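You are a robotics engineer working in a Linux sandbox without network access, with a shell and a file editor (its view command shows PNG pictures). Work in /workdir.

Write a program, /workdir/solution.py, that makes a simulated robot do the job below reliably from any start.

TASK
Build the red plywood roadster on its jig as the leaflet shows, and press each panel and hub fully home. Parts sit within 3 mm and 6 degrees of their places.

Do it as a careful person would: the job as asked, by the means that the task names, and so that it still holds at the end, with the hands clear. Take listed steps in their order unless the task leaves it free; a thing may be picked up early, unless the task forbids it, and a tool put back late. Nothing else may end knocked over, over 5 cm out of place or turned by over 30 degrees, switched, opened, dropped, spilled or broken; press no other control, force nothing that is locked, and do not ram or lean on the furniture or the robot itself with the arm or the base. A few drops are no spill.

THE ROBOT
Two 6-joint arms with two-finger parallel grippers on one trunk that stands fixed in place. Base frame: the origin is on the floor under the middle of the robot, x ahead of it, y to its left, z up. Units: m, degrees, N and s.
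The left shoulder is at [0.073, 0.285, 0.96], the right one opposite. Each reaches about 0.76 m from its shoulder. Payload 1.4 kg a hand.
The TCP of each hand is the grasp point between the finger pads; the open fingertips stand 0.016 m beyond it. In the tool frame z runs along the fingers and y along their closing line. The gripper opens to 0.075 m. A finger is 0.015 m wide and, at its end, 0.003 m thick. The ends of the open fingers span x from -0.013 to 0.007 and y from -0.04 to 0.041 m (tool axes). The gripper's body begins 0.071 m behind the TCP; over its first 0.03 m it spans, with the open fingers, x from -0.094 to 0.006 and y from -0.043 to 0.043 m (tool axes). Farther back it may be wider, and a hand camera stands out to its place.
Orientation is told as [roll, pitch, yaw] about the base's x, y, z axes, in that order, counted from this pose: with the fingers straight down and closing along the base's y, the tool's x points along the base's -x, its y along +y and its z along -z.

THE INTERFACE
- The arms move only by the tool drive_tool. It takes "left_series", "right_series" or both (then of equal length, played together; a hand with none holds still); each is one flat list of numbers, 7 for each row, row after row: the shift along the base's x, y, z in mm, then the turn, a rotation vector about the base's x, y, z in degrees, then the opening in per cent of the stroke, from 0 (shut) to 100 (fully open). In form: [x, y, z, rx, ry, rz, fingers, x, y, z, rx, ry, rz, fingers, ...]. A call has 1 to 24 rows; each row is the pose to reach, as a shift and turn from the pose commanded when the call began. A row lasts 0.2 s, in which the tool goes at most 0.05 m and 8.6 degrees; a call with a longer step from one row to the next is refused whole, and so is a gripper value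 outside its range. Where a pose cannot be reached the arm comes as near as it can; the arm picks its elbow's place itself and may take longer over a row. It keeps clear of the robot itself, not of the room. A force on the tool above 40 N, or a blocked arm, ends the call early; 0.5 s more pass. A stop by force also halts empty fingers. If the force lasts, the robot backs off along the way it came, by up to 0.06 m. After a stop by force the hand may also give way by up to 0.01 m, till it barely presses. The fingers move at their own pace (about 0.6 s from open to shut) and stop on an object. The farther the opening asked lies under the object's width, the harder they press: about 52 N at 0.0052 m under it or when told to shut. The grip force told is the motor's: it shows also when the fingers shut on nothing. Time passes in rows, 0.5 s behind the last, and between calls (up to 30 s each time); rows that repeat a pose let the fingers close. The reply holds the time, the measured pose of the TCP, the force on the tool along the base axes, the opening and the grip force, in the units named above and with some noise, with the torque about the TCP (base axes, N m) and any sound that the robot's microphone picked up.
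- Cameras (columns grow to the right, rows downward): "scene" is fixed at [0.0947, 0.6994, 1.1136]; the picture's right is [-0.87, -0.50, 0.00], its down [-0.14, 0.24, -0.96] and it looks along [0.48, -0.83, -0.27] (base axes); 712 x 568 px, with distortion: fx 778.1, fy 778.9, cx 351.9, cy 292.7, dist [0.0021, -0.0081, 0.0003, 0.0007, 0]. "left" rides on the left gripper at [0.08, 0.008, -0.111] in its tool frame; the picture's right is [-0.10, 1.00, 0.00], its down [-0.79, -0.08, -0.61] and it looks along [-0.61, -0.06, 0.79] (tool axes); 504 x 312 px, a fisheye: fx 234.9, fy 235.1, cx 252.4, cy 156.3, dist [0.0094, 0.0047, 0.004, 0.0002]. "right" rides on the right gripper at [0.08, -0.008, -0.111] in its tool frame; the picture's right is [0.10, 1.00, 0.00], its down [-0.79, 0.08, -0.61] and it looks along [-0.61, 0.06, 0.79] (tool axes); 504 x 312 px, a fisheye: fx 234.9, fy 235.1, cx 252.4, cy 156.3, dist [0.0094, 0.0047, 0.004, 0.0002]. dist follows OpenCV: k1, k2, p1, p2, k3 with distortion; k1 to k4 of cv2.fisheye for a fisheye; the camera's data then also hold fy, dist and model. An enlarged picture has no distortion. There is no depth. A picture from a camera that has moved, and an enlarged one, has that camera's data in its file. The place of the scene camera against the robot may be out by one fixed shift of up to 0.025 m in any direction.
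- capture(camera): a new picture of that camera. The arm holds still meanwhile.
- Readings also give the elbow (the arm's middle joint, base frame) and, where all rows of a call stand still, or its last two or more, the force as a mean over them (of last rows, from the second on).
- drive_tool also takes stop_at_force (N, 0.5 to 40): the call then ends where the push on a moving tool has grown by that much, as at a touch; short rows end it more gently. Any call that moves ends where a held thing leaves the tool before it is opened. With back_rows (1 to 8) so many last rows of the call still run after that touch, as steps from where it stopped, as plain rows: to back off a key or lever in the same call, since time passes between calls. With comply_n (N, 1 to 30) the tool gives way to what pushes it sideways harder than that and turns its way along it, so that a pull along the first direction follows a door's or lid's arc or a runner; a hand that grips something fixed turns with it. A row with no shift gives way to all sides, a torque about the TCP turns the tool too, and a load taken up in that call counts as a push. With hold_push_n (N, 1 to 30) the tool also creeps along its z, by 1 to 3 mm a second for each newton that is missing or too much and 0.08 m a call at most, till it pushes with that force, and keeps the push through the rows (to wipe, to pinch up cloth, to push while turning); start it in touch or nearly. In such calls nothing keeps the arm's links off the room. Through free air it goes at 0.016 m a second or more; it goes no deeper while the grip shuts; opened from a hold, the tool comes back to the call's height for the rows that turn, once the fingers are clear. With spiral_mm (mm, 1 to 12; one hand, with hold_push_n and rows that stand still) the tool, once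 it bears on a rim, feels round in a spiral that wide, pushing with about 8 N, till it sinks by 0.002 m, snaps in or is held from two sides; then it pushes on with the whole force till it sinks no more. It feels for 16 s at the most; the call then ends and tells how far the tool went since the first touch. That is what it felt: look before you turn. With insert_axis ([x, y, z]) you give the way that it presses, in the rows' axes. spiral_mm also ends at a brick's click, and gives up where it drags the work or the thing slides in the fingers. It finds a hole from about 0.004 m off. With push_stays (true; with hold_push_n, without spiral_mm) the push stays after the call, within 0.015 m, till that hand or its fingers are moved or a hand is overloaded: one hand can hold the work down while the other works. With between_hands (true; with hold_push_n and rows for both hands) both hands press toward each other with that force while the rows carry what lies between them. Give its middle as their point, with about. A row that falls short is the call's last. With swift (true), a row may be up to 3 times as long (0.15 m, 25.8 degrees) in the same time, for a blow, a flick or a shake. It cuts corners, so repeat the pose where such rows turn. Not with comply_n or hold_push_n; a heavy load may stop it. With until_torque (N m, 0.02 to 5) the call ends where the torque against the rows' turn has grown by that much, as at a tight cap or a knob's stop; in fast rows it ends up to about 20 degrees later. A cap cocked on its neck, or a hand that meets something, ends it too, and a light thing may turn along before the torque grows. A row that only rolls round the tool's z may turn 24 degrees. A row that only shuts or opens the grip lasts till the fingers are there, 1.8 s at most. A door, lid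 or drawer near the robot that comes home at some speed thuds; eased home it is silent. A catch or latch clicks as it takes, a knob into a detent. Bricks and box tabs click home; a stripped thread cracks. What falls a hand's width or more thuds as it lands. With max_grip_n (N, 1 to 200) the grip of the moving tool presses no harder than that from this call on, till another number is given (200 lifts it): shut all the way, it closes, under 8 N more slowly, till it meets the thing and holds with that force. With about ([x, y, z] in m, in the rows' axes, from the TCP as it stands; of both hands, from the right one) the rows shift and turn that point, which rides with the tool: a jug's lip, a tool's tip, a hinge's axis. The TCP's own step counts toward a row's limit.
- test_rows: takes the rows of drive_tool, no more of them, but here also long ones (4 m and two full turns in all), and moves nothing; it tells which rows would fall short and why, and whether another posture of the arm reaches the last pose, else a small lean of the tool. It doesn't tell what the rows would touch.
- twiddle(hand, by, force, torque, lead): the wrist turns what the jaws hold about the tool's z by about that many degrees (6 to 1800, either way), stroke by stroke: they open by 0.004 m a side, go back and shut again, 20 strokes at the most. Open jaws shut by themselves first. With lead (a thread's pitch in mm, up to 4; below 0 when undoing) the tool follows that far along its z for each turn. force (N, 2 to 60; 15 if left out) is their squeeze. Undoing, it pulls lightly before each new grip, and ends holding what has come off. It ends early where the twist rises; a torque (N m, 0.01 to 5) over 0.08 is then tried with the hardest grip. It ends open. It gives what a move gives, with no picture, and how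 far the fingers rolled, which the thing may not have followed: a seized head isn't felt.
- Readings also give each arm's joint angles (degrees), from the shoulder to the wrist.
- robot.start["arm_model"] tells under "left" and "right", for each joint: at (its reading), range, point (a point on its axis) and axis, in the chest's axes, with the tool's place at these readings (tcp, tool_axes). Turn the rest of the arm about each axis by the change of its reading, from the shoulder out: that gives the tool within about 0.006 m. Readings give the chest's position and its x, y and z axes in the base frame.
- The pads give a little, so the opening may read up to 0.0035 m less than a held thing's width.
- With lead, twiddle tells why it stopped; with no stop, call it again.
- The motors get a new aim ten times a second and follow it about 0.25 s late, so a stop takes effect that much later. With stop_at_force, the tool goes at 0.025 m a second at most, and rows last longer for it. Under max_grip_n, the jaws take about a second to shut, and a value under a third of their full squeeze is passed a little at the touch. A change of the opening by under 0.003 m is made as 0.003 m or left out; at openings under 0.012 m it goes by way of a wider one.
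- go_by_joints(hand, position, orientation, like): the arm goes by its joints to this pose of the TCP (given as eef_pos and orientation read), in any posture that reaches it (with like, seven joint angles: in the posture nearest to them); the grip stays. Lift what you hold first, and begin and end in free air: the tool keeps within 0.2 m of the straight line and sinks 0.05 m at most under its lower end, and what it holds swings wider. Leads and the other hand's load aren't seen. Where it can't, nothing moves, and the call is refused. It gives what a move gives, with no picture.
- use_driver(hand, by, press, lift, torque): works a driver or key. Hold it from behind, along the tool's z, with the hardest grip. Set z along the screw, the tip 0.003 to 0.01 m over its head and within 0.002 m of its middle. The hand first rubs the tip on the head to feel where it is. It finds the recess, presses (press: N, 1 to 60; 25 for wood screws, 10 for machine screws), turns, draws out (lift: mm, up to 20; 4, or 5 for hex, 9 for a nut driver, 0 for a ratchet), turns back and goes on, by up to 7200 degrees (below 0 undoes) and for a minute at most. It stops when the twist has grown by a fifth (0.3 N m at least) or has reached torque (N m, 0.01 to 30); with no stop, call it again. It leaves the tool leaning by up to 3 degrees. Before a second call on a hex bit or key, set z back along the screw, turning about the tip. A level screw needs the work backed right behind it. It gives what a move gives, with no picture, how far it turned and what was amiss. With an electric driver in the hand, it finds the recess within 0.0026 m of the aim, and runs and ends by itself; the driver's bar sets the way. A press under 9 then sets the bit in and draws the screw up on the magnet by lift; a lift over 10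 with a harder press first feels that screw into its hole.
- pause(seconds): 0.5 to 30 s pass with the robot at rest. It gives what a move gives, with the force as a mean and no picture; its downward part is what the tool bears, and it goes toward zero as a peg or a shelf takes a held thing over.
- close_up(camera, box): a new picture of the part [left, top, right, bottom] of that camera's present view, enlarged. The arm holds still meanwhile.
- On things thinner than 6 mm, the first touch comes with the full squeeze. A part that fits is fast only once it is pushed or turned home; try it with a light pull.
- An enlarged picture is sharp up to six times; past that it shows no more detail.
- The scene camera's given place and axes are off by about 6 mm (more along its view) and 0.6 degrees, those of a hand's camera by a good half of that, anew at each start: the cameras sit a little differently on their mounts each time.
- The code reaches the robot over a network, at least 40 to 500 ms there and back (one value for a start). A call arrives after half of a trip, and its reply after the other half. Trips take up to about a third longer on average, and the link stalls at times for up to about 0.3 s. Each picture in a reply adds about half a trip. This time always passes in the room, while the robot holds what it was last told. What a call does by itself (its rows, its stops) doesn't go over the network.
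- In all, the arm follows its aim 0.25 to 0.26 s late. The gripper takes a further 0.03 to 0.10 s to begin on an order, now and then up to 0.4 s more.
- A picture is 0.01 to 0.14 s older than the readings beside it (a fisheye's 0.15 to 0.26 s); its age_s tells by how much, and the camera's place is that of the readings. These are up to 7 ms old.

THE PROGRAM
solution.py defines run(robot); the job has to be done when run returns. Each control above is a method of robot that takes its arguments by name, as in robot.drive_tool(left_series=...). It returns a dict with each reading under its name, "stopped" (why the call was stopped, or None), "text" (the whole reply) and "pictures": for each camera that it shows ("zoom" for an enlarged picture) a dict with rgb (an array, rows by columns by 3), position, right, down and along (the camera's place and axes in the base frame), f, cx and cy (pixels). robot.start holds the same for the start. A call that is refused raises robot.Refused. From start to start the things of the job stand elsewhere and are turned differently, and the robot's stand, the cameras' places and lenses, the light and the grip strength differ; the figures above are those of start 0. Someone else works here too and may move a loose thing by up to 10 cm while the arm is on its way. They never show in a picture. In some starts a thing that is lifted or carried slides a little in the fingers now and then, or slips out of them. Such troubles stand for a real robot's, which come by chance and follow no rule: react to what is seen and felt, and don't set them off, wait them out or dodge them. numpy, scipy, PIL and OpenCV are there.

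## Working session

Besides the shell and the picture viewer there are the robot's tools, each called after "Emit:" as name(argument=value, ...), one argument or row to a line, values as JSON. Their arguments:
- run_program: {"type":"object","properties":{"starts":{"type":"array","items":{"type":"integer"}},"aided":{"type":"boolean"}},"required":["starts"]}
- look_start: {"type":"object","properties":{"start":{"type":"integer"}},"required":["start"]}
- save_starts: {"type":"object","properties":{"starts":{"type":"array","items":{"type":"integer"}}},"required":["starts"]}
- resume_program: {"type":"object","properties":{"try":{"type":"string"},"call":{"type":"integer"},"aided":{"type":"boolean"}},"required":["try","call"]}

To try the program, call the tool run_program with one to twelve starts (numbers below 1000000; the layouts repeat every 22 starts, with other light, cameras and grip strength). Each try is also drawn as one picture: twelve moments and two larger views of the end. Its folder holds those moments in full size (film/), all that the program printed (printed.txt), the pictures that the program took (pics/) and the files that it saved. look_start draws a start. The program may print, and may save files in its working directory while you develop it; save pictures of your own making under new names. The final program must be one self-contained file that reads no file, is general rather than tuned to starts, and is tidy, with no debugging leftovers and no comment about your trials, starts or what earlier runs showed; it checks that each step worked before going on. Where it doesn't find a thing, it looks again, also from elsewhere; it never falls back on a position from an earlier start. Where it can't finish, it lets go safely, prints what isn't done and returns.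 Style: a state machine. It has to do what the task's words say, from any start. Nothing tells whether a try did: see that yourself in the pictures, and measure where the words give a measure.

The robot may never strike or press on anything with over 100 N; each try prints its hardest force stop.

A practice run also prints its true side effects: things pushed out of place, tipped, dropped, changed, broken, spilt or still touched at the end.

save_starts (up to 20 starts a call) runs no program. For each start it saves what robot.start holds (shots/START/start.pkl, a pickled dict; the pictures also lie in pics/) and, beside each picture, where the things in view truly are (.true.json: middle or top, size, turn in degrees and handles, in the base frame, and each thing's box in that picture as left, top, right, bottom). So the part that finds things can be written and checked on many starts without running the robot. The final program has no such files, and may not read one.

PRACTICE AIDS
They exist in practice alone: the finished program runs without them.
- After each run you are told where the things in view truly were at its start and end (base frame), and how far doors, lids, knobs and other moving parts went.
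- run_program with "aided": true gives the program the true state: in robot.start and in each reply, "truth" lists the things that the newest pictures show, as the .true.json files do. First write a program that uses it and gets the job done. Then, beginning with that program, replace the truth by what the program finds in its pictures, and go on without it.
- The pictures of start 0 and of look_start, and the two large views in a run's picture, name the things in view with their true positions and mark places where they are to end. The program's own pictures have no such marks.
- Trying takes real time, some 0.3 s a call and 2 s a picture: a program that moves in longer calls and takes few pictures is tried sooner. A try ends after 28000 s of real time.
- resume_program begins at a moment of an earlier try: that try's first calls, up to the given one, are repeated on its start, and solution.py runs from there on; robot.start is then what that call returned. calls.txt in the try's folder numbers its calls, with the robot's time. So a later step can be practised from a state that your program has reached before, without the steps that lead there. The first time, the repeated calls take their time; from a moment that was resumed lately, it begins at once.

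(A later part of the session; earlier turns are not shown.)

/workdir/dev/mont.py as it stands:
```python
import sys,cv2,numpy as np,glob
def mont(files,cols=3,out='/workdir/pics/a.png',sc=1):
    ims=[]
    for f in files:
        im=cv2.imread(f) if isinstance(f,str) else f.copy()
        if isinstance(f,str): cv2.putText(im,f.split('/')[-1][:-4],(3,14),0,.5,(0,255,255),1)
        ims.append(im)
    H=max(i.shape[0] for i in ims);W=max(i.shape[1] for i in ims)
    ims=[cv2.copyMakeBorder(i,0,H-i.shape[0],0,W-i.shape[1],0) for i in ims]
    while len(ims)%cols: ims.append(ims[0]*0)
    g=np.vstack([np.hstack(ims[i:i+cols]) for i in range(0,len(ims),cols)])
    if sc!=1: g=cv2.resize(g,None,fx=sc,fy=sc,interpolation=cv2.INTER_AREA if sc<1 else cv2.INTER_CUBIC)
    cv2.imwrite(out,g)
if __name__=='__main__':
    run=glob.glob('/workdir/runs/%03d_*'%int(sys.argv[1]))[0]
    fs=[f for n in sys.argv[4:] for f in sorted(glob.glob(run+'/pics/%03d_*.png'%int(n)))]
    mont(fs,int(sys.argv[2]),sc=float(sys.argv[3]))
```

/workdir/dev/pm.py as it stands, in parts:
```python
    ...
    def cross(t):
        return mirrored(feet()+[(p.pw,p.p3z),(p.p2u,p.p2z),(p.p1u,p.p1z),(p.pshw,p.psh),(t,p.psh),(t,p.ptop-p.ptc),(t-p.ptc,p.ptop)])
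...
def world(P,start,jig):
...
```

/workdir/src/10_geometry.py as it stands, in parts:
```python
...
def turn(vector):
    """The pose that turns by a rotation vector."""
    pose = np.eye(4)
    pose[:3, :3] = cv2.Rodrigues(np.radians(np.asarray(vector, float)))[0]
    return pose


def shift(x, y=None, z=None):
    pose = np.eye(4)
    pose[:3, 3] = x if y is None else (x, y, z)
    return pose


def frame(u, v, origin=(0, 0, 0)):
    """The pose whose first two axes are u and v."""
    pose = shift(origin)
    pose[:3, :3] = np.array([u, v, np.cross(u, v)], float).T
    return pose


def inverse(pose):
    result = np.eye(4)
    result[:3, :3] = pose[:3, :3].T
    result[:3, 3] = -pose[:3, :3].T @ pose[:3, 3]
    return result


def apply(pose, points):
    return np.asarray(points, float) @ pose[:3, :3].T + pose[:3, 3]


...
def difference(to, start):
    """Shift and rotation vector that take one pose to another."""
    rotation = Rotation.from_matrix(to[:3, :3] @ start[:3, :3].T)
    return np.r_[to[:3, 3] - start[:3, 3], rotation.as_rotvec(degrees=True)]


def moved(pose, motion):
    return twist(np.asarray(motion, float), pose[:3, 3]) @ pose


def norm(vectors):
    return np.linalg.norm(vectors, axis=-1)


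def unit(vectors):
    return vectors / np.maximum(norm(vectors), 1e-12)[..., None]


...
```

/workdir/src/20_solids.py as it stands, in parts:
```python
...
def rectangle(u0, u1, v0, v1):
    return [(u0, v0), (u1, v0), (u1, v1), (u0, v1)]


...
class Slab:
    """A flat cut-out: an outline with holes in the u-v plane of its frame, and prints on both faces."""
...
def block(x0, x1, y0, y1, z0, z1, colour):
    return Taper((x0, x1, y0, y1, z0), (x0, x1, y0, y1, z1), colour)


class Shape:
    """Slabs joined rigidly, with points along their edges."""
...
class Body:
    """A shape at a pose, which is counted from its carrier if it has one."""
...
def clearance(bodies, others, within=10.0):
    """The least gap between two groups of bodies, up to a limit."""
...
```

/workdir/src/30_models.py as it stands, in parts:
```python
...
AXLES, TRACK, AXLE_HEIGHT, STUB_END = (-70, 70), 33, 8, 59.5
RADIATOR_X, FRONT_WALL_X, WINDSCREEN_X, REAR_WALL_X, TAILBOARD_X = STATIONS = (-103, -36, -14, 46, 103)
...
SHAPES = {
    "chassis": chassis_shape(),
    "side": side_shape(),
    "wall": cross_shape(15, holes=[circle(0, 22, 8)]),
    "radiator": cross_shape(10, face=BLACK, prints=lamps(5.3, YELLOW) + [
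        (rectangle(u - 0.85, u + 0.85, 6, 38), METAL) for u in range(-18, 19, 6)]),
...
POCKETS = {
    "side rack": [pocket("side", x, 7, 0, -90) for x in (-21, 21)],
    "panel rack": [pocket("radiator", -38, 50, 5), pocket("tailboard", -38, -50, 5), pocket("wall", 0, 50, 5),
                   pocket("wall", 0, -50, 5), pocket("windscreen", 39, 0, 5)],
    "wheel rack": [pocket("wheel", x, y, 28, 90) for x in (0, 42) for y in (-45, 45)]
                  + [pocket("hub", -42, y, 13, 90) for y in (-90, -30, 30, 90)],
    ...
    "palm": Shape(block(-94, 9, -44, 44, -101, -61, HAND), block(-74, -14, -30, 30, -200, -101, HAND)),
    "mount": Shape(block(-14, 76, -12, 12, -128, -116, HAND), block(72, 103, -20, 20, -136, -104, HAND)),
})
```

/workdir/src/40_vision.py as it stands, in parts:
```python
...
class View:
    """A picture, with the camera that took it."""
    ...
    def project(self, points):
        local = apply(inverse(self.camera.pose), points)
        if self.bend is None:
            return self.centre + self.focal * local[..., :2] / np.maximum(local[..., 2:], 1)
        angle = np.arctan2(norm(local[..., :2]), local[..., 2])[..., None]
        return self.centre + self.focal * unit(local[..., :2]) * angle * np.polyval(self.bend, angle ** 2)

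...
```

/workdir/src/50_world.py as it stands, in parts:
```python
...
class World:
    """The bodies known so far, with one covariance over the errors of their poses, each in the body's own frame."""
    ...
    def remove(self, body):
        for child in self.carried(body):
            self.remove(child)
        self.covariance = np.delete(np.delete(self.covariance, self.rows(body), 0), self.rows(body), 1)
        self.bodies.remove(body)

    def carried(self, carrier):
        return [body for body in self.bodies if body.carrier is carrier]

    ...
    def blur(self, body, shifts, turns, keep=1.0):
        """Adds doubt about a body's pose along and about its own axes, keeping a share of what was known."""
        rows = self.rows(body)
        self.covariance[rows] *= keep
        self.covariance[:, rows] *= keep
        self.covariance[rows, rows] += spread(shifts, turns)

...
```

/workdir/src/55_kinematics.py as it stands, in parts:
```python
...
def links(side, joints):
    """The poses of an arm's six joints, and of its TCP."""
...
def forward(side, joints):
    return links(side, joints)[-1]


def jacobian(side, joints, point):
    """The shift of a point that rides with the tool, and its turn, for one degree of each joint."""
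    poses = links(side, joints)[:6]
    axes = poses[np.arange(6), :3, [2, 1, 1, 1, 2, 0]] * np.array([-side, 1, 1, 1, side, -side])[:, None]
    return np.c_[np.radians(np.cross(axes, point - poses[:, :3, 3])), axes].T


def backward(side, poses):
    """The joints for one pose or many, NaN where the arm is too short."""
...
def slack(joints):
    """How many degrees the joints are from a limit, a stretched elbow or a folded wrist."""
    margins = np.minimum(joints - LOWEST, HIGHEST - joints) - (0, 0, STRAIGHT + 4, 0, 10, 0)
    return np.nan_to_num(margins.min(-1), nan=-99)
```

```bash
cd /workdir; cat > src/60_arm.py <<'EOF'
# --------------------------------------------------------------------------------------------------------------- arm

STROKE, ROW_TIME, ROW_SHIFT, ROW_TURN, ROWS = 75.0, 0.2, 48.0, 8.3, 24
STIFFNESS = np.radians([80, 80, 80, 10, 10, 10]) * 1000
PULSE_GAIN = np.array([0.9, 1.0, 1.0, 0.7, 0.7, 0.7])
PULSE_NOISE = np.array([0.08, 0.14, 0.14, 0.11, 0.11, 0.11])


class Trouble(Exception):
    """A step did not work out."""


def camera_pose(picture):
    down = unit(np.asarray(picture["down"], float))
    return frame(unit(np.cross(down, picture["along"])), down, np.asarray(picture["position"]) * 1000)


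class Hand:
    """The solid parts of a gripper and its camera, riding on a frame."""

    def __init__(self, tool, side):
        self.tool = tool
        self.fingers = [Body(name, SHAPES[name], carrier=tool) for name in ("finger", "thumb")]
        self.bodies = self.fingers + [Body("palm", SHAPES["palm"], carrier=tool),
                                      Body("mount", SHAPES["mount"], shift(0, 8 * side, 0), tool)]

    def spread(self, opening):
        for finger, sign in zip(self.fingers, (1, -1)):
            finger.local = shift(0, sign * opening / 2, 0)

    def at(self, pose, opening):
        self.tool.pose = pose
        self.spread(opening)
        return self.bodies


class Arm:
    """One arm, steered joint by joint. A joint stays behind its aim by a lag, and starts only beyond a threshold."""

    def __init__(self, rig, name):
        self.rig, self.world, self.name, self.side = rig, rig.world, name, SIDES[name]
        start = rig.robot.start
        self.reading = self.world.add(Body("reading", None, self.read_pose(start)))
        self.tool = self.world.add(Body("tool", None, carrier=self.reading), 4, 2.5)
        self.mount = inverse(self.reading.pose) @ camera_pose(start["pictures"][name])
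        self.camera = self.world.add(Body("camera", None, self.mount, self.tool), 3, 0.35)
        self.jaws = self.world.add(Body("jaws", None, carrier=self.tool))
        self.hand, self.ghost = Hand(self.jaws, self.side), Hand(Body("ghost", None), self.side)
        for body in self.hand.bodies[:3]:
            self.world.add(body)
        self.joints = self.aim = np.delete(start[name + "_joint angles"], 2)
        self.lags = np.array([[0.35, 1.5, 0.8, 1.3, 0.8, 0.8], [0.35, 1.5, 1.3, 1.3, 0.8, 0.8]])
        self.thresholds = self.lags + 0.1
        self.opening, self.in_step = STROKE, False
        self.read(start)

    def read_pose(self, reply):
        pose = shift(np.asarray(reply[self.name + "_eef_pos"]) * 1000)
        pose[:3, :3] = Rotation.from_euler("xyz", reply[self.name + "_orientation"], degrees=True).as_matrix()
        return pose @ DOWN

    def read(self, reply):
        joints = np.delete(reply[self.name + "_joint angles"], 2)
        travel = np.sqrt(norm(joints - self.joints) / 60)
        self.world.blur(self.tool, 3.0 * travel, 1.0 * travel)
        self.joints, self.reading.local = joints, self.read_pose(reply)
        self.force = np.asarray(reply.get(self.name + "_mean force", reply[self.name + "_force"]), float)
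        self.width = reply[self.name + "_grip_width"] * 1000
        self.hand.spread(self.width)

    @property
    def load(self):
        return [body for body in self.world.carried(self.tool) if body.shape is not None]

    def joints_for(self, pose, body=None):
        """The joints that bring the tool, or a body that it carries, to a pose."""
        return backward(self.side, pose @ inverse((body or self.tool).pose) @ self.reading.pose)

    def tool_at(self, joints):
        return forward(self.side, joints) @ self.tool.local

    def leaning(self, joints, senses):
        """The aim that keeps joints moving each in its sense, or at rest where the sense is 0."""
        return joints + (self.lags[0] * (senses + 1) + self.lags[1] * (senses - 1)) / 2

    def send(self, aims, **options):
        """Plays aims, one a row, with more rows between those that lie far apart."""
        dense = []
        for start, end in zip([self.aim] + list(aims), aims):
            step = difference(forward(self.side, end), forward(self.side, start))
            count = int(1.1 * max(norm(step[:3]) / ROW_SHIFT, norm(step[3:]) / ROW_TURN)) + 1
            dense += list(np.linspace(start, end, count + 1)[1:])
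        for first in range(0, len(dense), ROWS):
            origin, batch = forward(self.side, self.aim), dense[first:first + ROWS]
            rows = [np.r_[difference(forward(self.side, aim), origin), 100 * self.opening / STROKE] for aim in batch]
            reply = self.rig.call("drive_tool", **{self.name + "_series": np.ravel(rows).tolist()}, **options)
            self.aim = batch[-1]
            if reply["stopped"] or "out of reach" in reply["text"]:
                self.aim, self.in_step = self.joints, False
                raise Trouble(f"the {self.name} arm stopped: {reply['stopped'] or reply['text'].splitlines()[0]}")

    def synchronise(self):
        """Makes the aim known again, at the start and after a call that was cut short."""
        pose = forward(self.side, self.joints)
        angles = Rotation.from_matrix((pose @ DOWN)[:3, :3]).as_euler("xyz", degrees=True)
        self.aim = self.joints
        self.rig.call("go_by_joints", hand=self.name, position=(pose[:3, 3] / 1000).tolist(),
                      orientation=angles.tolist(), like=np.insert(self.joints, 2, 0).tolist())
        self.in_step = True

    def grip(self, opening):
        self.opening = float(np.clip(opening, 0, STROKE))
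        self.send([self.aim] * 4)

    def glide(self, path):
        """Follows a path of joints, one a row, leading each joint by its lag."""
        path = np.vstack([self.joints, path])
        moving = np.ptp(path, axis=0) > 0.25
        path = np.where(moving, path, self.joints)
        senses = np.clip(np.diff(path, axis=0) / 0.02, -1, 1)
        aims = [self.leaning(path[0], 0.8 * senses[0])] + list(self.leaning(path[1:], senses))
        self.send(aims + [aims[-1]] * 3 + [self.leaning(path[-1], 0)] * 2)
        learnt = np.flatnonzero((np.abs(senses[-1]) == 1) & (np.ptp(path, axis=0) > 1))
        rows = (senses[-1, learnt] < 0).astype(int)
        missing = ((path[-1] - self.joints) * senses[-1])[learnt]
        self.lags[rows, learnt] = np.clip(self.lags[rows, learnt] + 0.5 * np.clip(missing, -0.6, 0.6), -0.5, 3)

    def move(self, goal, body=None, speed=60):
        """Takes the tool, or a body that it carries, along a straight line to a pose."""
        start = (body or self.tool).pose
        step = difference(goal, start)
        count = int(max(norm(step[:3]), 3 * norm(step[3:])) / (speed * ROW_TIME)) + 2
        path = self.joints_for(np.array([moved(start, step * k / count) for k in range(count + 1)]), body)
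        if slack(path[1:]).min() < -3:
            raise Trouble(f"the {self.name} arm cannot reach that far")
        self.glide(path[1:] - path[0] + self.joints)

    def nudge(self, steps):
        """Moves some joints a little, by a short pulse beyond their thresholds."""
        start, senses, columns = self.joints, np.sign(steps), np.arange(6)
        rows, rest = (senses < 0).astype(int), self.leaning(start + steps, 0)
        pulse = np.where(senses, start + senses * self.thresholds[rows, columns] + steps / PULSE_GAIN, rest)
        self.send([pulse, pulse, rest, rest])
        missing = (start + steps - self.joints) * senses
        missing += 0.08 * (np.abs(self.joints - start) < 0.05) * np.abs(senses)
        self.thresholds[rows, columns] = np.clip(self.thresholds[rows, columns] + 0.5 * missing, 0, self.lags.max(0) + 1)

    def servo(self, goal, tolerance, body=None, tries=8):
        """Nudges as few joints as will do till a pose is met within a tolerance, which is given as a covariance."""
        body, scale = body or self.tool, np.linalg.cholesky(np.linalg.inv(tolerance)).T
        for attempt in range(tries + 1):
            error = scale @ difference(goal, body.pose)
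            if norm(error) < 1 or attempt == tries:
                return norm(error)
            effects, options = scale @ jacobian(self.side, self.joints, body.pose[:3, 3]), []
            for chosen in map(np.array, itertools.product((False, True), repeat=6)):
                if chosen.any():
                    matrix, steps = effects[:, chosen], np.zeros(6)
                    steps[chosen] = np.linalg.solve(matrix.T @ matrix + 0.02 * np.eye(chosen.sum()), matrix.T @ error)
                    noise = np.sum((matrix * (PULSE_NOISE + 0.1 * np.abs(steps))[chosen]) ** 2)
                    options.append((norm(error - effects @ steps) ** 2 + 0.6 * noise + 0.02 * chosen.sum(), steps))
            self.nudge(np.clip(min(options, key=lambda option: option[0])[1], -3, 3))

    def view(self, points=None):
        """A new picture: the whole of it, or enlarged round some points."""
        if points is None:
            picture = self.rig.call("capture", camera=self.name)["pictures"][self.name]
        else:
            whole = View(self.rig.robot.start["pictures"][self.name], self.camera) if False else self.lens
            pixels = np.clip(whole.project(points), 0, whole.size)
            half = np.clip(np.ptp(pixels, axis=0).max() / 2 + 10, 42, 130)
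            middle = np.clip((pixels.min(0) + pixels.max(0)) / 2, half, whole.size - half)
            box = np.round(np.r_[middle - half, middle + half]).astype(int).tolist()
            picture = self.rig.call("close_up", camera=self.name, box=box)["pictures"]["zoom"]
        self.reading.local = camera_pose(picture) @ inverse(self.mount)
        return View(picture, self.camera)


class Rig:
    """The robot with its two arms."""

    def __init__(self, robot, world):
        self.robot, self.world = robot, world
        self.arms = [Arm(self, name) for name in SIDES]

    def other(self, arm):
        return self.arms[arm is self.arms[0]]

    def call(self, control, **arguments):
        try:
            reply = getattr(self.robot, control)(**arguments)
        except self.robot.Refused as refusal:
            raise Trouble(f"{control} was refused: {refusal}") from None
        if "time" in reply:
            for arm in self.arms:
                arm.read(reply)
        return reply
EOF
python3 - <<'EOF'
p='/workdir/src/60_arm.py';s=open(p).read()
s=s.replace("""            whole = View(self.rig.robot.start["pictures"][self.name], self.camera) if False else self.lens
            pixels = np.clip(whole.project(points), 0, whole.size)
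            half = np.clip(np.ptp(pixels, axis=0).max() / 2 + 10, 42, 130)
            middle = np.clip((pixels.min(0) + pixels.max(0)) / 2, half, whole.size - half)
""","""            pixels = np.clip(self.lens.project(points), 0, self.lens.size)
            half = np.clip(np.ptp(pixels, axis=0).max() / 2 + 10, 42, 130)
            middle = np.clip((pixels.min(0) + pixels.max(0)) / 2, half, self.lens.size - half)
""")
s=s.replace("""        self.jaws = self.world""","""        self.lens = View(start["pictures"][name], self.camera)
        self.jaws = self.world""")
open(p,'w').write(s)
p='/workdir/src/30_models.py';s=open(p).read()
s=s.replace("""    "mount": Shape(block(-14, 76, -12, 12, -128, -116, HAND), block(72, 103, -20, 20, -136, -104, HAND)),
""","""    "mount": Shape(block(-14, 80, -8, 8, -126, -114, HAND),
                   Slab(rectangle(-11.5, 11.5, -11.5, 11.5), thickness=23, face=HAND, rim=HAND, sharp=False,
                        pose=shift(87, 0, -120) @ turn(-37.6 * Y))),
""")
open(p,'w').write(s)
EOF
cat > src/70_planner.py <<'EOF'
# ----------------------------------------------------------------------------------------------------------- planner

FINGERTIP = 16.0


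class Place:
    """Where a part belongs on the car. It goes in along way, first touches at entry mm from home, is guided on all
    sides from guided mm on, and may be let go at loose mm."""

    def __init__(self, name, kind, position, way, entry, guided, loose, flips=(), spins=1):
        self.name, self.kind, self.way, self.entry, self.guided, self.loose = name, kind, way, entry, guided, loose
        self.poses = [shift(*position) @ turn(180 * flip) @ turn(360 * k / spins * Y)
                      for flip in (0 * Z, *flips) for k in range(spins)]


def leaflet():
    """The places in the order of the leaflet's steps; within a step, the tail's come first."""
    corners = [(f"{end} {hand}", x, side) for end, x in zip(("rear", "front"), AXLES[::-1])
               for hand, side in SIDES.items()]
    return ([Place(f"{hand} side", "side", (0, side * TRACK, 0), -Z, 20, 9, 4) for hand, side in SIDES.items()]
            + [Place("rear wall", "wall", (REAR_WALL_X, 0, 0), -Z, 36, 14, 8, [Z]),
               Place("front wall", "wall", (FRONT_WALL_X, 0, 0), -Z, 36, 14, 8, [Z]),
               Place("tailboard", "tailboard", (TAILBOARD_X, 0, 0), -Z, 36, 14, 8),
               Place("radiator", "radiator", (RADIATOR_X, 0, 0), -Z, 36, 14, 8),
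               Place("rear deck", "rear deck", (76, 0, 47), -Z, 8, 6, 2),
               Place("engine cover", "engine cover", (-69.5, 0, 47), -Z, 8, 6, 2),
               Place("windscreen", "windscreen", (WINDSCREEN_X, 0, 0), -Z, 40, 18, 8)]
            + [Place(f"{name} wheel", "wheel", (x, side * 47.2, AXLE_HEIGHT), -side * Y, 15.3, 13, 4, [Z], 12)
               for name, x, side in corners]
            + [Place(f"{name} hub", "hub", (x, side * 53.4, AXLE_HEIGHT), -side * Y, 9.1, 7.5, 4, [Z], 2)
               for name, x, side in corners])


class Grasp:
    """A pose of the tool in a part's frame, with the part's width there and the opening to come at it with."""

    def __init__(self, pose, width, play, cost):
        self.pose, self.width, self.opening, self.cost = pose, width, min(width + 2 * play, STROKE), cost


def grasps(spot, axis, width, depth, play, cost=0.0, about=-Z, angles=range(-70, 71, 5)):
    """The grasps that close along an axis on a spot, with the fingertips by a depth beyond it."""
    for angle, sign in itertools.product(angles, (1, -1)):
        along = apply(turn(angle * axis), about)
        pose = frame(np.cross(sign * axis, along), sign * axis, spot) @ shift(-1, 0, depth - FINGERTIP)
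        yield Grasp(pose, width, play, cost)


def rim_grasps(radius, depth, slants):
    for angle in range(0, 360, 30):
        out = apply(turn(angle * Y), Z)
        for slant in slants:
            yield from grasps(radius * out, Y, 6, depth, 6, abs(slant) / 60, -out, [slant])


def panel_grasps(tab):
    return [*grasps((0, 0, 48.5), Y, 2 * tab, 3, 6), *grasps((0, 0, 43), X, 6, 5, 6, 1.0, angles=range(-60, 61, 15))]


def side_grasps():
    found = [grasp for x in (-85, -70, -54, 61, 75, 88)
             for grasp in grasps((x, 0, 28), Y, 6, 5, 6, abs(x) / 80, angles=range(-60, 61, 10))]
    for first, second in itertools.pairwise(STATIONS):
        middle = (first + second) / 2
        found += grasps((middle, 0, 30), X, second - first - 6.4, 5, 1.6, 1.5 + abs(middle) / 80)
    return found


def cover_grasps(middle, end):
    return [*grasps((middle, 0, 0), Y, 56, 4, 6), *grasps((middle, 0, 0), Y, 56, 4, 6, about=Z),
            *grasps((end, 0, 0), Z, 6, 5, 6, 1.0, -np.sign(end) * X, range(-60, 61, 20))]


GRASPS = {
    "side": side_grasps(),
    "wall": panel_grasps(15),
    "radiator": panel_grasps(10),
    "tailboard": panel_grasps(6),
    "windscreen": [*grasps((0, 0, 73), Y, 67.5, 3, 6), *grasps((0, 0, 80), X, 6, 4, 6, 0.5, angles=range(-60, 61, 15))],
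    "engine cover": cover_grasps(2, -38),
    "rear deck": cover_grasps(-1, 33),
    "wheel": list(rim_grasps(21, 5, range(-20, 21, 10))),
    "hub": list(rim_grasps(9.5, 3.5, range(-45, 46, 15))),
}


def posture_cost(joints, tools):
    """How awkward postures are: near a limit, with the wrist folded or with the fingers far from upright."""
    margin = slack(joints)
    tilt = np.degrees(np.arccos(np.clip(-tools[..., 2, 2], -1, 1)))
    cost = 25 / np.maximum(margin + 2, 1) + ((joints[..., 4] - 90) / 45) ** 2 + (tilt / 50) ** 2
    return np.where(margin > 1, cost, np.inf)


class Hold:
    """An arm's grasp on a part at a pose."""

    def __init__(self, arm, grasp, pose, cost):
        self.arm, self.grasp, self.pose, self.cost = arm, grasp, pose, cost

    @property
    def tool(self):
        return self.pose @ self.grasp.pose


def holds(arm, choices, poses, offsets, obstacles, count):
    """The best holds on a part at any of some poses, which leave the hand room at some offsets from there."""
    pairs = list(itertools.product(choices, poses))
    tools = np.array([pose @ grasp.pose for grasp, pose in pairs])
    costs = np.max([posture_cost(backward(arm.side, shift(offset) @ tools), tools) for offset in offsets], 0)
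    costs += [grasp.cost for grasp, _ in pairs]
    found, gaps = [], {}
    for index in np.argsort(costs)[:np.isfinite(costs).sum()]:
        if len(gaps) > 150 or len(found) >= count and costs[index] > found[count - 1].cost:
            break
        grasp, pose = pairs[index]
        key = np.round(tools[index] + 0.0123, 1).tobytes()
        if key not in gaps:
            gaps[key] = 6.0
            for offset in offsets:
                gaps[key] = clearance(arm.ghost.at(shift(offset) @ tools[index], grasp.opening), obstacles, gaps[key])
        if gaps[key] > 0.3:
            found.append(Hold(arm, grasp, pose, costs[index] + 4 / (gaps[key] + 0.7)))
            found.sort(key=lambda hold: hold.cost)
    return found[:count]


def meeting_poses():
    turns = Rotation.random(2500, random_state=0).as_matrix()
    spots = np.array(list(itertools.product((380, 440, 500), (-70, 0, 70), (900, 940))), float)
    poses = np.tile(np.eye(4), (2 * len(turns), 1, 1))
    poses[:, :3, :3] = np.tile(turns, (2, 1, 1))
    poses[:, :3, 3] = spots[np.arange(len(poses)) % len(spots)]
    return poses


MEETING_POSES = meeting_poses()


def meeting(giver, given, taker, taken, obstacles):
    """The best hold in the air for one arm to take a part from the other, if the two grasps leave each other room."""
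    gap = 14.0
    for back in (0, 25):
        for first, second in ((back, 0), (0, back)):
            gap = clearance(giver.ghost.at(given.pose @ shift(0, 0, -first), given.opening),
                            taker.ghost.at(taken.pose @ shift(0, 0, -second), taken.opening), gap)
    if gap < 4:
        return None
    poses, costs, postures = MEETING_POSES @ shift(-(given.pose[:3, 3] + taken.pose[:3, 3]) / 2), 0, []
    for arm, grasp in ((giver, given), (taker, taken)):
        tools = poses @ grasp.pose
        postures.append(backward(arm.side, tools))
        costs = costs + np.maximum(posture_cost(postures[-1], tools),
                                   posture_cost(backward(arm.side, tools @ shift(0, 0, -60)), tools))
    for index in np.argsort(costs)[:min(12, np.isfinite(costs).sum())]:
        bones = [links(arm.side, joints[index])[2:5, :3, 3] for arm, joints in zip((giver, taker), postures)]
        bones = [np.vstack([np.linspace(a, b, 8) for a, b in itertools.pairwise(bone)]) for bone in bones]
        hands = [body for arm, grasp in ((giver, given), (taker, taken))
                 for body in arm.ghost.at(poses[index] @ grasp.pose, grasp.opening)]
        if norm(bones[0][:, None] - bones[1]).min() > 130 and clearance(hands, obstacles, 25) >= 25:
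            return Hold(taker, taken, poses[index], costs[index] + 20 / gap)
    return None
EOF
cat > dev/fake.py <<'EOF'
from lib import *
LAY=pickle.load(open('/workdir/dev/layouts.pkl','rb'))
class FakeRobot:
    def __init__(s,n): s.start=pickle.load(open(f'/workdir/shots/{n}/start.pkl','rb'))
def scene(n):
    W=World();rig=Rig(FakeRobot(n),W);R=LAY[n];parts=[]
    car=W.add(Body('chassis',SHAPES['chassis'],R['chassis']))
    for k in POCKETS:
        b=W.add(Body(k,SHAPES[k],R[k]))
        for kk,l in POCKETS[k]: parts.append(W.add(Body(kk,SHAPES[kk],l,b)))
    for k in ('engine cover','rear deck'):
        parts.append(W.add(Body(k,SHAPES[k],R[k])));W.add(Body('stand',SHAPES['stand'],R[k]@shift(0,0,-17)))
    return W,rig,car,parts
def tilt(T): return np.degrees(np.arccos(-T[2,2]))
def desc(h): 
    q=backward(h.arm.side,h.tool);return '%s c%.1f t%.0f e%.0f'%(h.arm.name[0],h.cost,tilt(h.tool),q[2]-STRAIGHT)
EOF
cat > dev/p1.py <<'EOF'
from fake import *
for n in map(int,sys.argv[1:]):
    W,rig,car,parts=scene(n);print('layout',n,car.pose[:2,3].round())
    for pl in leaflet():
        t=time.time()
        obs=lambda p:[b for b in W.scene if b is not p and b.shape.slabs[0].face!=HAND]
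        best=[]
        for p in [p for p in parts if p.name==pl.kind]:
            S=[holds(a,GRASPS[pl.kind],[p.pose],[0*Z,20*Z,50*Z],obs(p),1) for a in rig.arms]
            best.append((min([s[0].cost for s in S if s]+[99]),p,S))
        _,p,S=min(best,key=lambda b:b[0]);w=pl.way
        E=[holds(a,GRASPS[pl.kind],[car.pose@x for x in pl.poses],[-w*pl.loose,-w*(pl.entry+4),-w*(pl.entry+4)+40*Z],obs(p),1) for a in rig.arms]
        print('  %-18s'%pl.name,'pick',[desc(s[0]) for s in S if s],'place',[desc(s[0]) for s in E if s],round(time.time()-t,1))
        parts.remove(p);p.carrier=car;p.local=pl.poses[0]
EOF
cd dev; python3 p1.py 7 19
```

```text
layout 7 [558.   0.]
  left side          pick ['l c3.7 t35 e42'] place ['l c2.2 t20 e50', 'r c2.5 t30 e47'] 0.4
  right side         pick ['l c3.9 t50 e48'] place ['l c2.5 t30 e48', 'r c2.2 t20 e50'] 0.2
  rear wall          pick ['l c1.2 t15 e84'] place ['l c2.5 t50 e54', 'r c2.5 t50 e54'] 0.2
  front wall         pick ['l c1.3 t20 e81', 'r c3.3 t50 e34'] place ['l c1.9 t35 e59', 'r c1.9 t35 e59'] 0.1
  tailboard          pick ['l c1.2 t15 e85', 'r c2.8 t45 e40'] place ['l c3.5 t55 e36', 'r c3.5 t55 e36'] 0.1
  radiator           pick ['l c1.2 t15 e95', 'r c5.7 t60 e22'] place ['l c1.6 t25 e65', 'r c1.6 t25 e64'] 0.1
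  rear deck          pick ['r c1.8 t35 e47'] place ['l c2.8 t50 e41', 'r c2.8 t50 e40'] 0.1
  engine cover       pick ['r c1.5 t30 e57'] place ['l c1.6 t25 e53', 'r c1.6 t25 e53'] 0.1
  windscreen         pick ['l c1.3 t20 e72', 'r c6.0 t70 e20'] place ['l c2.1 t40 e57', 'r c2.1 t40 e57'] 0.1
  rear left wheel    pick ['r c1.3 t0 e82'] place [] 0.5
  rear right wheel   pick ['r c1.4 t0 e74'] place [] 0.4
  front left wheel   pick ['r c1.5 t0 e67'] place ['l c2.4 t20 e60', 'r c3.2 t30 e52'] 0.3
  front right wheel  pick ['r c1.7 t0 e66'] place ['l c3.2 t30 e52', 'r c2.4 t20 e60'] 0.2
  rear left hub      pick ['r c1.2 t0 e94'] place [] 0.4
  rear right hub     pick ['l c2.8 t45 e39', 'r c1.2 t0 e91'] place [] 0.3
  front left hub     pick ['l c3.8 t60 e39', 'r c1.2 t0 e95'] place [] 0.3
  front right hub    pick ['l c2.2 t30 e35', 'r c1.3 t0 e83'] place [] 0.2
layout 19 [ 558. -101.]
  left side          pick ['l c3.8 t45 e48'] place ['l c2.9 t40 e52', 'r c2.1 t20 e58'] 0.2
  right side         pick ['l c4.3 t55 e45'] place ['l c3.9 t50 e38', 'r c2.0 t20 e70'] 0.2
  rear wall          pick ['l c1.3 t20 e77', 'r c4.6 t45 e29'] place ['l c3.9 t65 e40', 'r c1.9 t40 e60'] 0.2
  front wall         pick ['l c1.3 t20 e66', 'r c2.2 t35 e46'] place ['l c3.0 t50 e47', 'r c1.5 t25 e65'] 0.1
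  tailboard          pick ['l c1.3 t20 e79', 'r c1.9 t25 e42'] place ['r c2.3 t50 e54'] 0.1
  radiator           pick ['l c1.2 t20 e89', 'r c3.4 t45 e46'] place ['l c2.4 t40 e52', 'r c1.4 t20 e79'] 0.1
  rear deck          pick ['r c2.2 t45 e38'] place ['r c2.0 t40 e47'] 0.1
  engine cover       pick [] place ['l c2.6 t40 e41', 'r c1.4 t20 e68'] 0.1
  windscreen         pick ['l c1.4 t25 e65', 'r c3.7 t55 e37'] place ['l c3.4 t55 e46', 'r c1.6 t30 e63'] 0.1
  rear left wheel    pick ['r c1.5 t0 e68'] place [] 0.5
  rear right wheel   pick ['r c1.6 t0 e61'] place [] 0.3
  front left wheel   pick ['r c1.9 t0 e50'] place ['l c3.0 t20 e28', 'r c2.5 t20 e61'] 0.3
  front right wheel  pick ['r c1.9 t0 e50'] place ['r c2.3 t20 e77'] 0.2
  rear left hub      pick ['r c1.3 t0 e84'] place [] 0.4
  rear right hub     pick ['r c1.3 t0 e82'] place [] 0.3
  front left hub     pick ['r c1.3 t0 e80'] place [] 0.3
  front right hub    pick ['r c1.3 t0 e72'] place [] 0.2
```

```bash
cd /workdir; python3 - <<'EOF'
p='/workdir/src/70_planner.py';s=open(p).read()
s=s.replace("range(-20, 21, 10))),","range(-55, 56, 5))),").replace("range(-45, 46, 15))),","range(-60, 61, 5))),")
s=s.replace("""    pairs = list(itertools.product(choices, poses))
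    tools = np.array([pose @ grasp.pose for grasp, pose in pairs])
""","""    pairs = list(itertools.product(choices, poses))
    tools = (np.array(poses) @ np.array([grasp.pose for grasp in choices])[:, None]).reshape(-1, 4, 4)
""").replace("len(gaps) > 150","len(gaps) > 250")
open(p,'w').write(s)
p='/workdir/dev/p1.py';s=open(p).read()
s=s.replace("        print('  %-18s'","        if min([s[0].cost for s in S if s]+[99])>3.9 or min([s[0].cost for s in E if s]+[99])>3.9: print('  %-18s'")
open(p,'w').write(s)
EOF
cd dev; (python3 p1.py 0 1 2 3 4 5 6 7 8 9 > /tmp/a.txt &  python3 p1.py 10 11 12 13 14 15 16 17 18 19 > /tmp/b.txt; wait); cat /tmp/a.txt /tmp/b.txt
```

```text
layout 0 [508. -51.]
  rear left hub      pick ['l c1.9 t30 e41', 'r c1.2 t0 e99'] place [] 2.0
  rear right hub     pick ['r c1.2 t0 e103'] place [] 1.6
  front left hub     pick ['l c2.9 t40 e33', 'r c1.2 t0 e105'] place [] 1.4
  front right hub    pick ['l c3.6 t55 e32', 'r c1.3 t0 e107'] place [] 0.9
layout 1 [508. 100.]
  rear left hub      pick ['l c2.0 t35 e46', 'r c1.2 t0 e95'] place [] 2.5
  rear right hub     pick ['l c1.6 t30 e61', 'r c1.2 t0 e88'] place [] 1.2
  front left hub     pick ['l c2.8 t45 e37', 'r c1.2 t0 e99'] place [] 1.1
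  front right hub    pick ['l c1.5 t25 e73', 'r c1.3 t0 e78'] place [] 0.9
layout 2 [558. 100.]
  engine cover       pick [] place ['l c1.4 t20 e68', 'r c2.6 t40 e41'] 0.4
  rear right wheel   pick ['l c2.9 t40 e39', 'r c1.8 t20 e66'] place ['l c4.5 t40 e39'] 1.0
  rear left hub      pick ['l c3.6 t50 e33', 'r c1.2 t0 e86'] place [] 1.7
  rear right hub     pick ['l c2.7 t40 e39', 'r c1.3 t0 e77'] place [] 1.5
  front left hub     pick ['l c2.0 t30 e43', 'r c1.4 t5 e69'] place [] 0.7
  front right hub    pick ['l c1.8 t25 e53', 'r c1.6 t10 e60'] place [] 0.7
layout 3 [ 458. -101.]
  rear left hub      pick ['r c1.2 t0 e105'] place [] 2.1
  rear right hub     pick ['r c1.4 t0 e113'] place [] 2.0
  front left hub     pick ['r c1.4 t0 e113'] place [] 2.3
  front right hub    pick ['l c5.4 t60 e16', 'r c1.5 t0 e117'] place [] 1.9
layout 4 [509.  98.]
  rear left hub      pick ['l c2.8 t45 e41', 'r c1.2 t0 e99'] place [] 1.1
  rear right hub     pick ['l c2.0 t30 e37', 'r c1.2 t0 e93'] place [] 1.4
  front left hub     pick ['l c1.6 t30 e61', 'r c1.3 t0 e83'] place [] 1.4
  front right hub    pick ['l c3.7 t55 e28', 'r c1.3 t0 e103'] place [] 1.1
layout 5 [508. -99.]
  rear left hub      pick ['r c1.2 t0 e101'] place [] 2.1
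  rear right hub     pick ['r c1.2 t0 e104'] place [] 1.1
  front left hub     pick ['r c1.2 t0 e106'] place [] 1.2
  front right hub    pick ['l c2.3 t35 e39', 'r c1.3 t5 e97'] place [] 1.0
layout 6 [558.  -1.]
  right side         pick ['l c4.4 t45 e52'] place ['l c2.5 t30 e47', 'r c2.2 t20 e50'] 0.2
  rear deck          pick [] place ['l c2.8 t50 e40', 'r c2.8 t50 e41'] 0.1
  rear left wheel    pick ['l c4.3 t65 e27', 'r c1.4 t0 e80'] place ['l c4.1 t40 e36'] 1.5
  rear right wheel   pick ['l c5.4 t45 e24', 'r c1.4 t0 e74'] place ['r c4.1 t40 e37'] 1.3
  rear left hub      pick ['r c1.2 t0 e91'] place [] 1.3
  rear right hub     pick ['l c2.7 t45 e42', 'r c1.2 t0 e90'] place [] 1.2
  front left hub     pick ['l c2.0 t30 e39', 'r c1.3 t0 e83'] place [] 1.1
  front right hub    pick ['l c3.7 t60 e42', 'r c1.3 t0 e94'] place [] 0.8
layout 7 [558.   0.]
  right side         pick ['l c3.9 t50 e48'] place ['l c2.5 t30 e48', 'r c2.2 t20 e50'] 0.2
  rear left wheel    pick ['l c4.7 t65 e22', 'r c1.3 t0 e82'] place ['l c4.1 t40 e37'] 1.9
  rear right wheel   pick ['r c1.4 t0 e74'] place ['r c4.1 t40 e37'] 1.5
  rear left hub      pick ['r c1.2 t0 e94'] place [] 1.3
  rear right hub     pick ['l c2.8 t45 e39', 'r c1.2 t0 e91'] place [] 1.0
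  front left hub     pick ['l c3.8 t60 e39', 'r c1.2 t0 e95'] place [] 1.2
  front right hub    pick ['l c2.1 t35 e46', 'r c1.3 t0 e83'] place [] 0.8
layout 8 [ 508. -100.]
  rear left hub      pick ['r c1.2 t0 e101'] place [] 1.7
  rear right hub     pick ['r c1.2 t0 e106'] place [] 1.2
  front left hub     pick ['r c1.2 t0 e107'] place [] 1.3
  front right hub    pick ['l c2.4 t35 e37', 'r c1.3 t5 e96'] place [] 0.9
layout 9 [509.  99.]
  engine cover       pick [] place ['l c1.3 t20 e83', 'r c2.1 t35 e49'] 0.2
  rear left hub      pick ['l c1.8 t30 e43', 'r c1.2 t0 e94'] place [] 1.2
  rear right hub     pick ['l c1.5 t30 e67', 'r c1.2 t0 e87'] place [] 1.2
  front left hub     pick ['l c2.6 t40 e33', 'r c1.2 t0 e98'] place [] 1.1
  front right hub    pick ['l c1.5 t25 e78', 'r c1.3 t0 e76'] place [] 0.8
layout 10 [507.  -0.]
  rear left hub      pick ['l c3.3 t45 e37', 'r c1.2 t0 e97'] place [] 2.2
  rear right hub     pick ['l c10.6 t50 e16', 'r c1.2 t0 e104'] place [] 1.8
  front left hub     pick ['l c2.4 t30 e32', 'r c1.2 t0 e87'] place [] 1.5
  front right hub    pick ['l c1.8 t25 e45', 'r c1.3 t5 e79'] place [] 1.9
layout 11 [458. -50.]
  rear left hub      pick ['l c1.6 t30 e60', 'r c1.3 t0 e112'] place [] 1.8
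  rear right hub     pick ['l c2.0 t35 e44', 'r c1.6 t0 e119'] place [] 1.8
  front left hub     pick ['l c5.4 t55 e16', 'r c1.6 t0 e120'] place [] 1.5
  front right hub    pick ['l c2.8 t45 e34', 'r c1.7 t0 e124'] place [] 1.3
layout 12 [508.   1.]
  rear left hub      pick ['l c2.7 t45 e43', 'r c1.2 t0 e98'] place [] 1.3
  rear right hub     pick ['l c1.9 t30 e39', 'r c1.2 t0 e91'] place [] 1.2
  front left hub     pick ['l c8.4 t50 e17', 'r c1.2 t0 e101'] place [] 1.2
  front right hub    pick ['l c1.6 t25 e55', 'r c1.3 t0 e82'] place [] 1.0
layout 13 [508. 100.]
  engine cover       pick [] place ['l c1.3 t20 e83', 'r c2.1 t35 e49'] 0.2
  rear left hub      pick ['l c2.3 t40 e44', 'r c1.2 t0 e94'] place [] 2.6
  rear right hub     pick ['l c1.7 t30 e51', 'r c1.2 t0 e88'] place [] 1.7
  front left hub     pick ['l c1.5 t25 e65', 'r c1.3 t0 e79'] place [] 2.5
  front right hub    pick ['l c1.5 t25 e81', 'r c1.4 t5 e71'] place [] 1.8
layout 14 [508.  48.]
  rear left hub      pick ['l c1.8 t30 e41', 'r c1.2 t0 e95'] place [] 1.5
  rear right hub     pick ['l c1.5 t30 e67', 'r c1.2 t0 e89'] place [] 1.1
  front left hub     pick ['l c2.6 t45 e43', 'r c1.2 t0 e96'] place [] 0.9
  front right hub    pick ['l c1.4 t25 e79', 'r c1.3 t0 e80'] place [] 1.0
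layout 15 [508. 100.]
  rear left hub      pick ['l c1.9 t35 e50', 'r c1.2 t0 e99'] place [] 1.1
  rear right hub     pick ['l c1.5 t30 e64', 'r c1.2 t0 e91'] place [] 1.0
  front left hub     pick ['l c2.7 t45 e41', 'r c1.2 t0 e104'] place [] 0.8
  front right hub    pick ['l c1.5 t25 e75', 'r c1.3 t0 e81'] place [] 0.7
layout 16 [508. -99.]
  rear left hub      pick ['r c1.2 t0 e98'] place [] 1.5
  rear right hub     pick ['r c1.2 t0 e94'] place [] 0.8
  front left hub     pick ['r c1.2 t0 e99'] place [] 1.0
  front right hub    pick ['r c1.2 t0 e86'] place [] 0.7
layout 17 [458.  48.]
  rear left hub      pick ['l c1.4 t30 e71', 'r c1.2 t0 e104'] place [] 1.4
  rear right hub     pick ['l c3.2 t55 e35', 'r c1.3 t0 e109'] place [] 1.2
  front left hub     pick ['l c1.7 t30 e47', 'r c1.3 t0 e110'] place [] 1.1
  front right hub    pick ['l c2.3 t40 e38', 'r c1.4 t0 e113'] place [] 1.0
layout 18 [558.  -1.]
  rear left wheel    pick ['l c5.9 t55 e36', 'r c1.5 t0 e70'] place ['l c4.1 t40 e36'] 1.6
  rear right wheel   pick ['r c1.5 t0 e70'] place ['r c4.1 t40 e37'] 1.2
  rear left hub      pick ['l c3.1 t50 e39', 'r c1.2 t0 e85'] place [] 1.2
  rear right hub     pick ['l c4.2 t60 e23', 'r c1.3 t0 e83'] place [] 1.0
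  front left hub     pick ['l c2.3 t35 e37', 'r c1.3 t0 e81'] place [] 1.0
  front right hub    pick ['r c1.3 t0 e77'] place [] 1.1
layout 19 [ 558. -101.]
  right side         pick ['l c4.3 t55 e45'] place ['l c3.9 t50 e38', 'r c2.0 t20 e70'] 0.3
  engine cover       pick [] place ['l c2.6 t40 e41', 'r c1.4 t20 e68'] 0.3
  rear left wheel    pick ['r c1.5 t0 e68'] place ['r c4.5 t40 e39'] 1.6
  rear left hub      pick ['r c1.3 t0 e84'] place [] 2.9
  rear right hub     pick ['r c1.3 t0 e82'] place [] 1.3
  front left hub     pick ['r c1.3 t0 e80'] place [] 1.4
  front right hub    pick ['r c1.3 t0 e72'] place [] 1.0
```

```bash
cd /workdir; python3 - <<'EOF'
p='/workdir/src/70_planner.py';s=open(p).read()
s=s.replace("def holds(arm, choices, poses, offsets, obstacles, count):","def holds(arm, choices, poses, offsets, obstacles, count, play=np.inf):")
s=s.replace("""            gaps[key] = 6.0
            for offset in offsets:
                gaps[key] = clearance(arm.ghost.at(shift(offset) @ tools[index], grasp.opening), obstacles, gaps[key])
""","""            gaps[key], opening = 6.0, min(grasp.opening, grasp.width + 2 * play)
            for offset in offsets:
                gaps[key] = clearance(arm.ghost.at(shift(offset) @ tools[index], opening), obstacles, gaps[key])
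""")
s=s.replace("""    return [*grasps((middle, 0, 0), Y, 56, 4, 6), *grasps((middle, 0, 0), Y, 56, 4, 6, about=Z),
""","""    askew = [grasp for skew in (-32, -24, -16, -8, 8, 16, 24, 32)
             for grasp in grasps((middle, 0, 0), apply(turn(skew * Z), Y), 56 + abs(skew) / 2, 4, 6, 2 + abs(skew) / 12)]
    return [*grasps((middle, 0, 0), Y, 56, 4, 6), *grasps((middle, 0, 0), Y, 56, 4, 6, about=Z), *askew,
""")
open(p,'w').write(s)
p='/workdir/dev/p1.py';s=open(p).read()
s=s.replace("40*Z],obs(p),1)","40*Z],obs(p),1,0 if pl.kind=='hub' else 3)").replace(">3.9: print",">4.6: print")
open(p,'w').write(s)
EOF
cd dev; (python3 p1.py 0 2 3 5 6 7 9 > /tmp/a.txt &  python3 p1.py 11 13 16 17 18 19 > /tmp/b.txt; wait); cat /tmp/a.txt /tmp/b.txt
```

```text
layout 0 [508. -51.]
  rear left hub      pick ['l c1.9 t30 e41', 'r c1.2 t0 e99'] place [] 1.8
  rear right hub     pick ['r c1.2 t0 e103'] place [] 1.3
  front left hub     pick ['l c2.9 t40 e33', 'r c1.2 t0 e105'] place [] 1.2
  front right hub    pick ['l c3.6 t55 e32', 'r c1.3 t0 e107'] place [] 0.9
layout 2 [558. 100.]
  engine cover       pick ['r c7.1 t50 e23'] place ['l c1.4 t20 e68', 'r c2.6 t40 e41'] 0.3
  rear left hub      pick ['l c3.6 t50 e33', 'r c1.2 t0 e86'] place [] 1.0
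  rear right hub     pick ['l c2.7 t40 e39', 'r c1.3 t0 e77'] place [] 0.9
  front left hub     pick ['l c2.0 t30 e43', 'r c1.4 t5 e69'] place [] 1.3
  front right hub    pick ['l c1.8 t25 e53', 'r c1.6 t10 e60'] place [] 1.0
layout 3 [ 458. -101.]
  rear left hub      pick ['r c1.2 t0 e105'] place [] 1.8
  rear right hub     pick ['r c1.4 t0 e113'] place [] 1.8
  front left hub     pick ['r c1.4 t0 e113'] place [] 1.7
  front right hub    pick ['l c5.4 t60 e16', 'r c1.5 t0 e117'] place [] 1.5
layout 5 [508. -99.]
  rear left hub      pick ['r c1.2 t0 e101'] place [] 2.6
  rear right hub     pick ['r c1.2 t0 e104'] place [] 2.2
  front left hub     pick ['r c1.2 t0 e106'] place [] 1.1
  front right hub    pick ['l c2.3 t35 e39', 'r c1.3 t5 e97'] place [] 1.1
layout 6 [558.  -1.]
  right side         pick ['l c4.4 t45 e52'] place ['l c2.5 t30 e47', 'r c2.2 t20 e50'] 0.3
  rear deck          pick ['r c5.9 t55 e27'] place ['l c2.8 t50 e40', 'r c2.8 t50 e41'] 0.2
  rear left hub      pick ['r c1.2 t0 e91'] place [] 1.3
  rear right hub     pick ['l c2.7 t45 e42', 'r c1.2 t0 e90'] place [] 1.2
  front left hub     pick ['l c2.0 t30 e39', 'r c1.3 t0 e83'] place [] 1.2
  front right hub    pick ['l c3.7 t60 e42', 'r c1.3 t0 e94'] place [] 1.0
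layout 7 [558.   0.]
  right side         pick ['l c3.9 t50 e48'] place ['l c2.5 t30 e48', 'r c2.2 t20 e50'] 0.2
  rear left hub      pick ['r c1.2 t0 e94'] place [] 1.3
  rear right hub     pick ['l c2.8 t45 e39', 'r c1.2 t0 e91'] place [] 1.2
  front left hub     pick ['l c3.8 t60 e39', 'r c1.2 t0 e95'] place [] 1.4
  front right hub    pick ['l c2.1 t35 e46', 'r c1.3 t0 e83'] place [] 1.5
layout 9 [509.  99.]
  engine cover       pick ['l c6.7 t45 e38', 'r c6.6 t45 e41'] place ['l c1.3 t20 e83', 'r c2.1 t35 e49'] 0.3
  rear left hub      pick ['l c1.8 t30 e43', 'r c1.2 t0 e94'] place [] 2.3
  rear right hub     pick ['l c1.5 t30 e67', 'r c1.2 t0 e87'] place [] 1.4
  front left hub     pick ['l c2.6 t40 e33', 'r c1.2 t0 e98'] place [] 1.3
  front right hub    pick ['l c1.5 t25 e78', 'r c1.3 t0 e76'] place [] 1.2
layout 11 [458. -50.]
  rear left hub      pick ['l c1.6 t30 e60', 'r c1.3 t0 e112'] place [] 2.0
  rear right hub     pick ['l c2.0 t35 e44', 'r c1.6 t0 e119'] place [] 1.3
  front left hub     pick ['l c5.4 t55 e16', 'r c1.6 t0 e120'] place [] 1.3
  front right hub    pick ['l c2.8 t45 e34', 'r c1.7 t0 e124'] place [] 1.1
layout 13 [508. 100.]
  engine cover       pick ['l c6.7 t55 e40', 'r c7.2 t55 e36'] place ['l c1.3 t20 e83', 'r c2.1 t35 e49'] 0.4
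  rear left hub      pick ['l c2.3 t40 e44', 'r c1.2 t0 e94'] place [] 1.1
  rear right hub     pick ['l c1.7 t30 e51', 'r c1.2 t0 e88'] place [] 1.8
  front left hub     pick ['l c1.5 t25 e65', 'r c1.3 t0 e79'] place [] 2.7
  front right hub    pick ['l c1.5 t25 e81', 'r c1.4 t5 e71'] place [] 2.0
layout 16 [508. -99.]
  rear left hub      pick ['r c1.2 t0 e98'] place [] 1.8
  rear right hub     pick ['r c1.2 t0 e94'] place [] 1.0
  front left hub     pick ['r c1.2 t0 e99'] place [] 1.3
  front right hub    pick ['r c1.2 t0 e86'] place [] 1.3
layout 17 [458.  48.]
  rear left hub      pick ['l c1.4 t30 e71', 'r c1.2 t0 e104'] place [] 2.0
  rear right hub     pick ['l c3.2 t55 e35', 'r c1.3 t0 e109'] place [] 1.7
  front left hub     pick ['l c1.7 t30 e47', 'r c1.3 t0 e110'] place [] 1.6
  front right hub    pick ['l c2.3 t40 e38', 'r c1.4 t0 e113'] place [] 1.1
layout 18 [558.  -1.]
  rear left hub      pick ['l c3.1 t50 e39', 'r c1.2 t0 e85'] place [] 2.0
  rear right hub     pick ['l c4.2 t60 e23', 'r c1.3 t0 e83'] place [] 0.9
  front left hub     pick ['l c2.3 t35 e37', 'r c1.3 t0 e81'] place [] 1.4
  front right hub    pick ['r c1.3 t0 e77'] place [] 0.9
layout 19 [ 558. -101.]
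  right side         pick ['l c4.3 t55 e45'] place ['l c3.9 t50 e38', 'r c2.0 t20 e70'] 0.2
  engine cover       pick ['r c5.0 t45 e41'] place ['l c2.6 t40 e41', 'r c1.4 t20 e68'] 0.2
  rear left hub      pick ['r c1.3 t0 e84'] place [] 1.5
  rear right hub     pick ['r c1.3 t0 e82'] place [] 0.9
  front left hub     pick ['r c1.3 t0 e80'] place [] 0.8
  front right hub    pick ['r c1.3 t0 e72'] place [] 0.7
```

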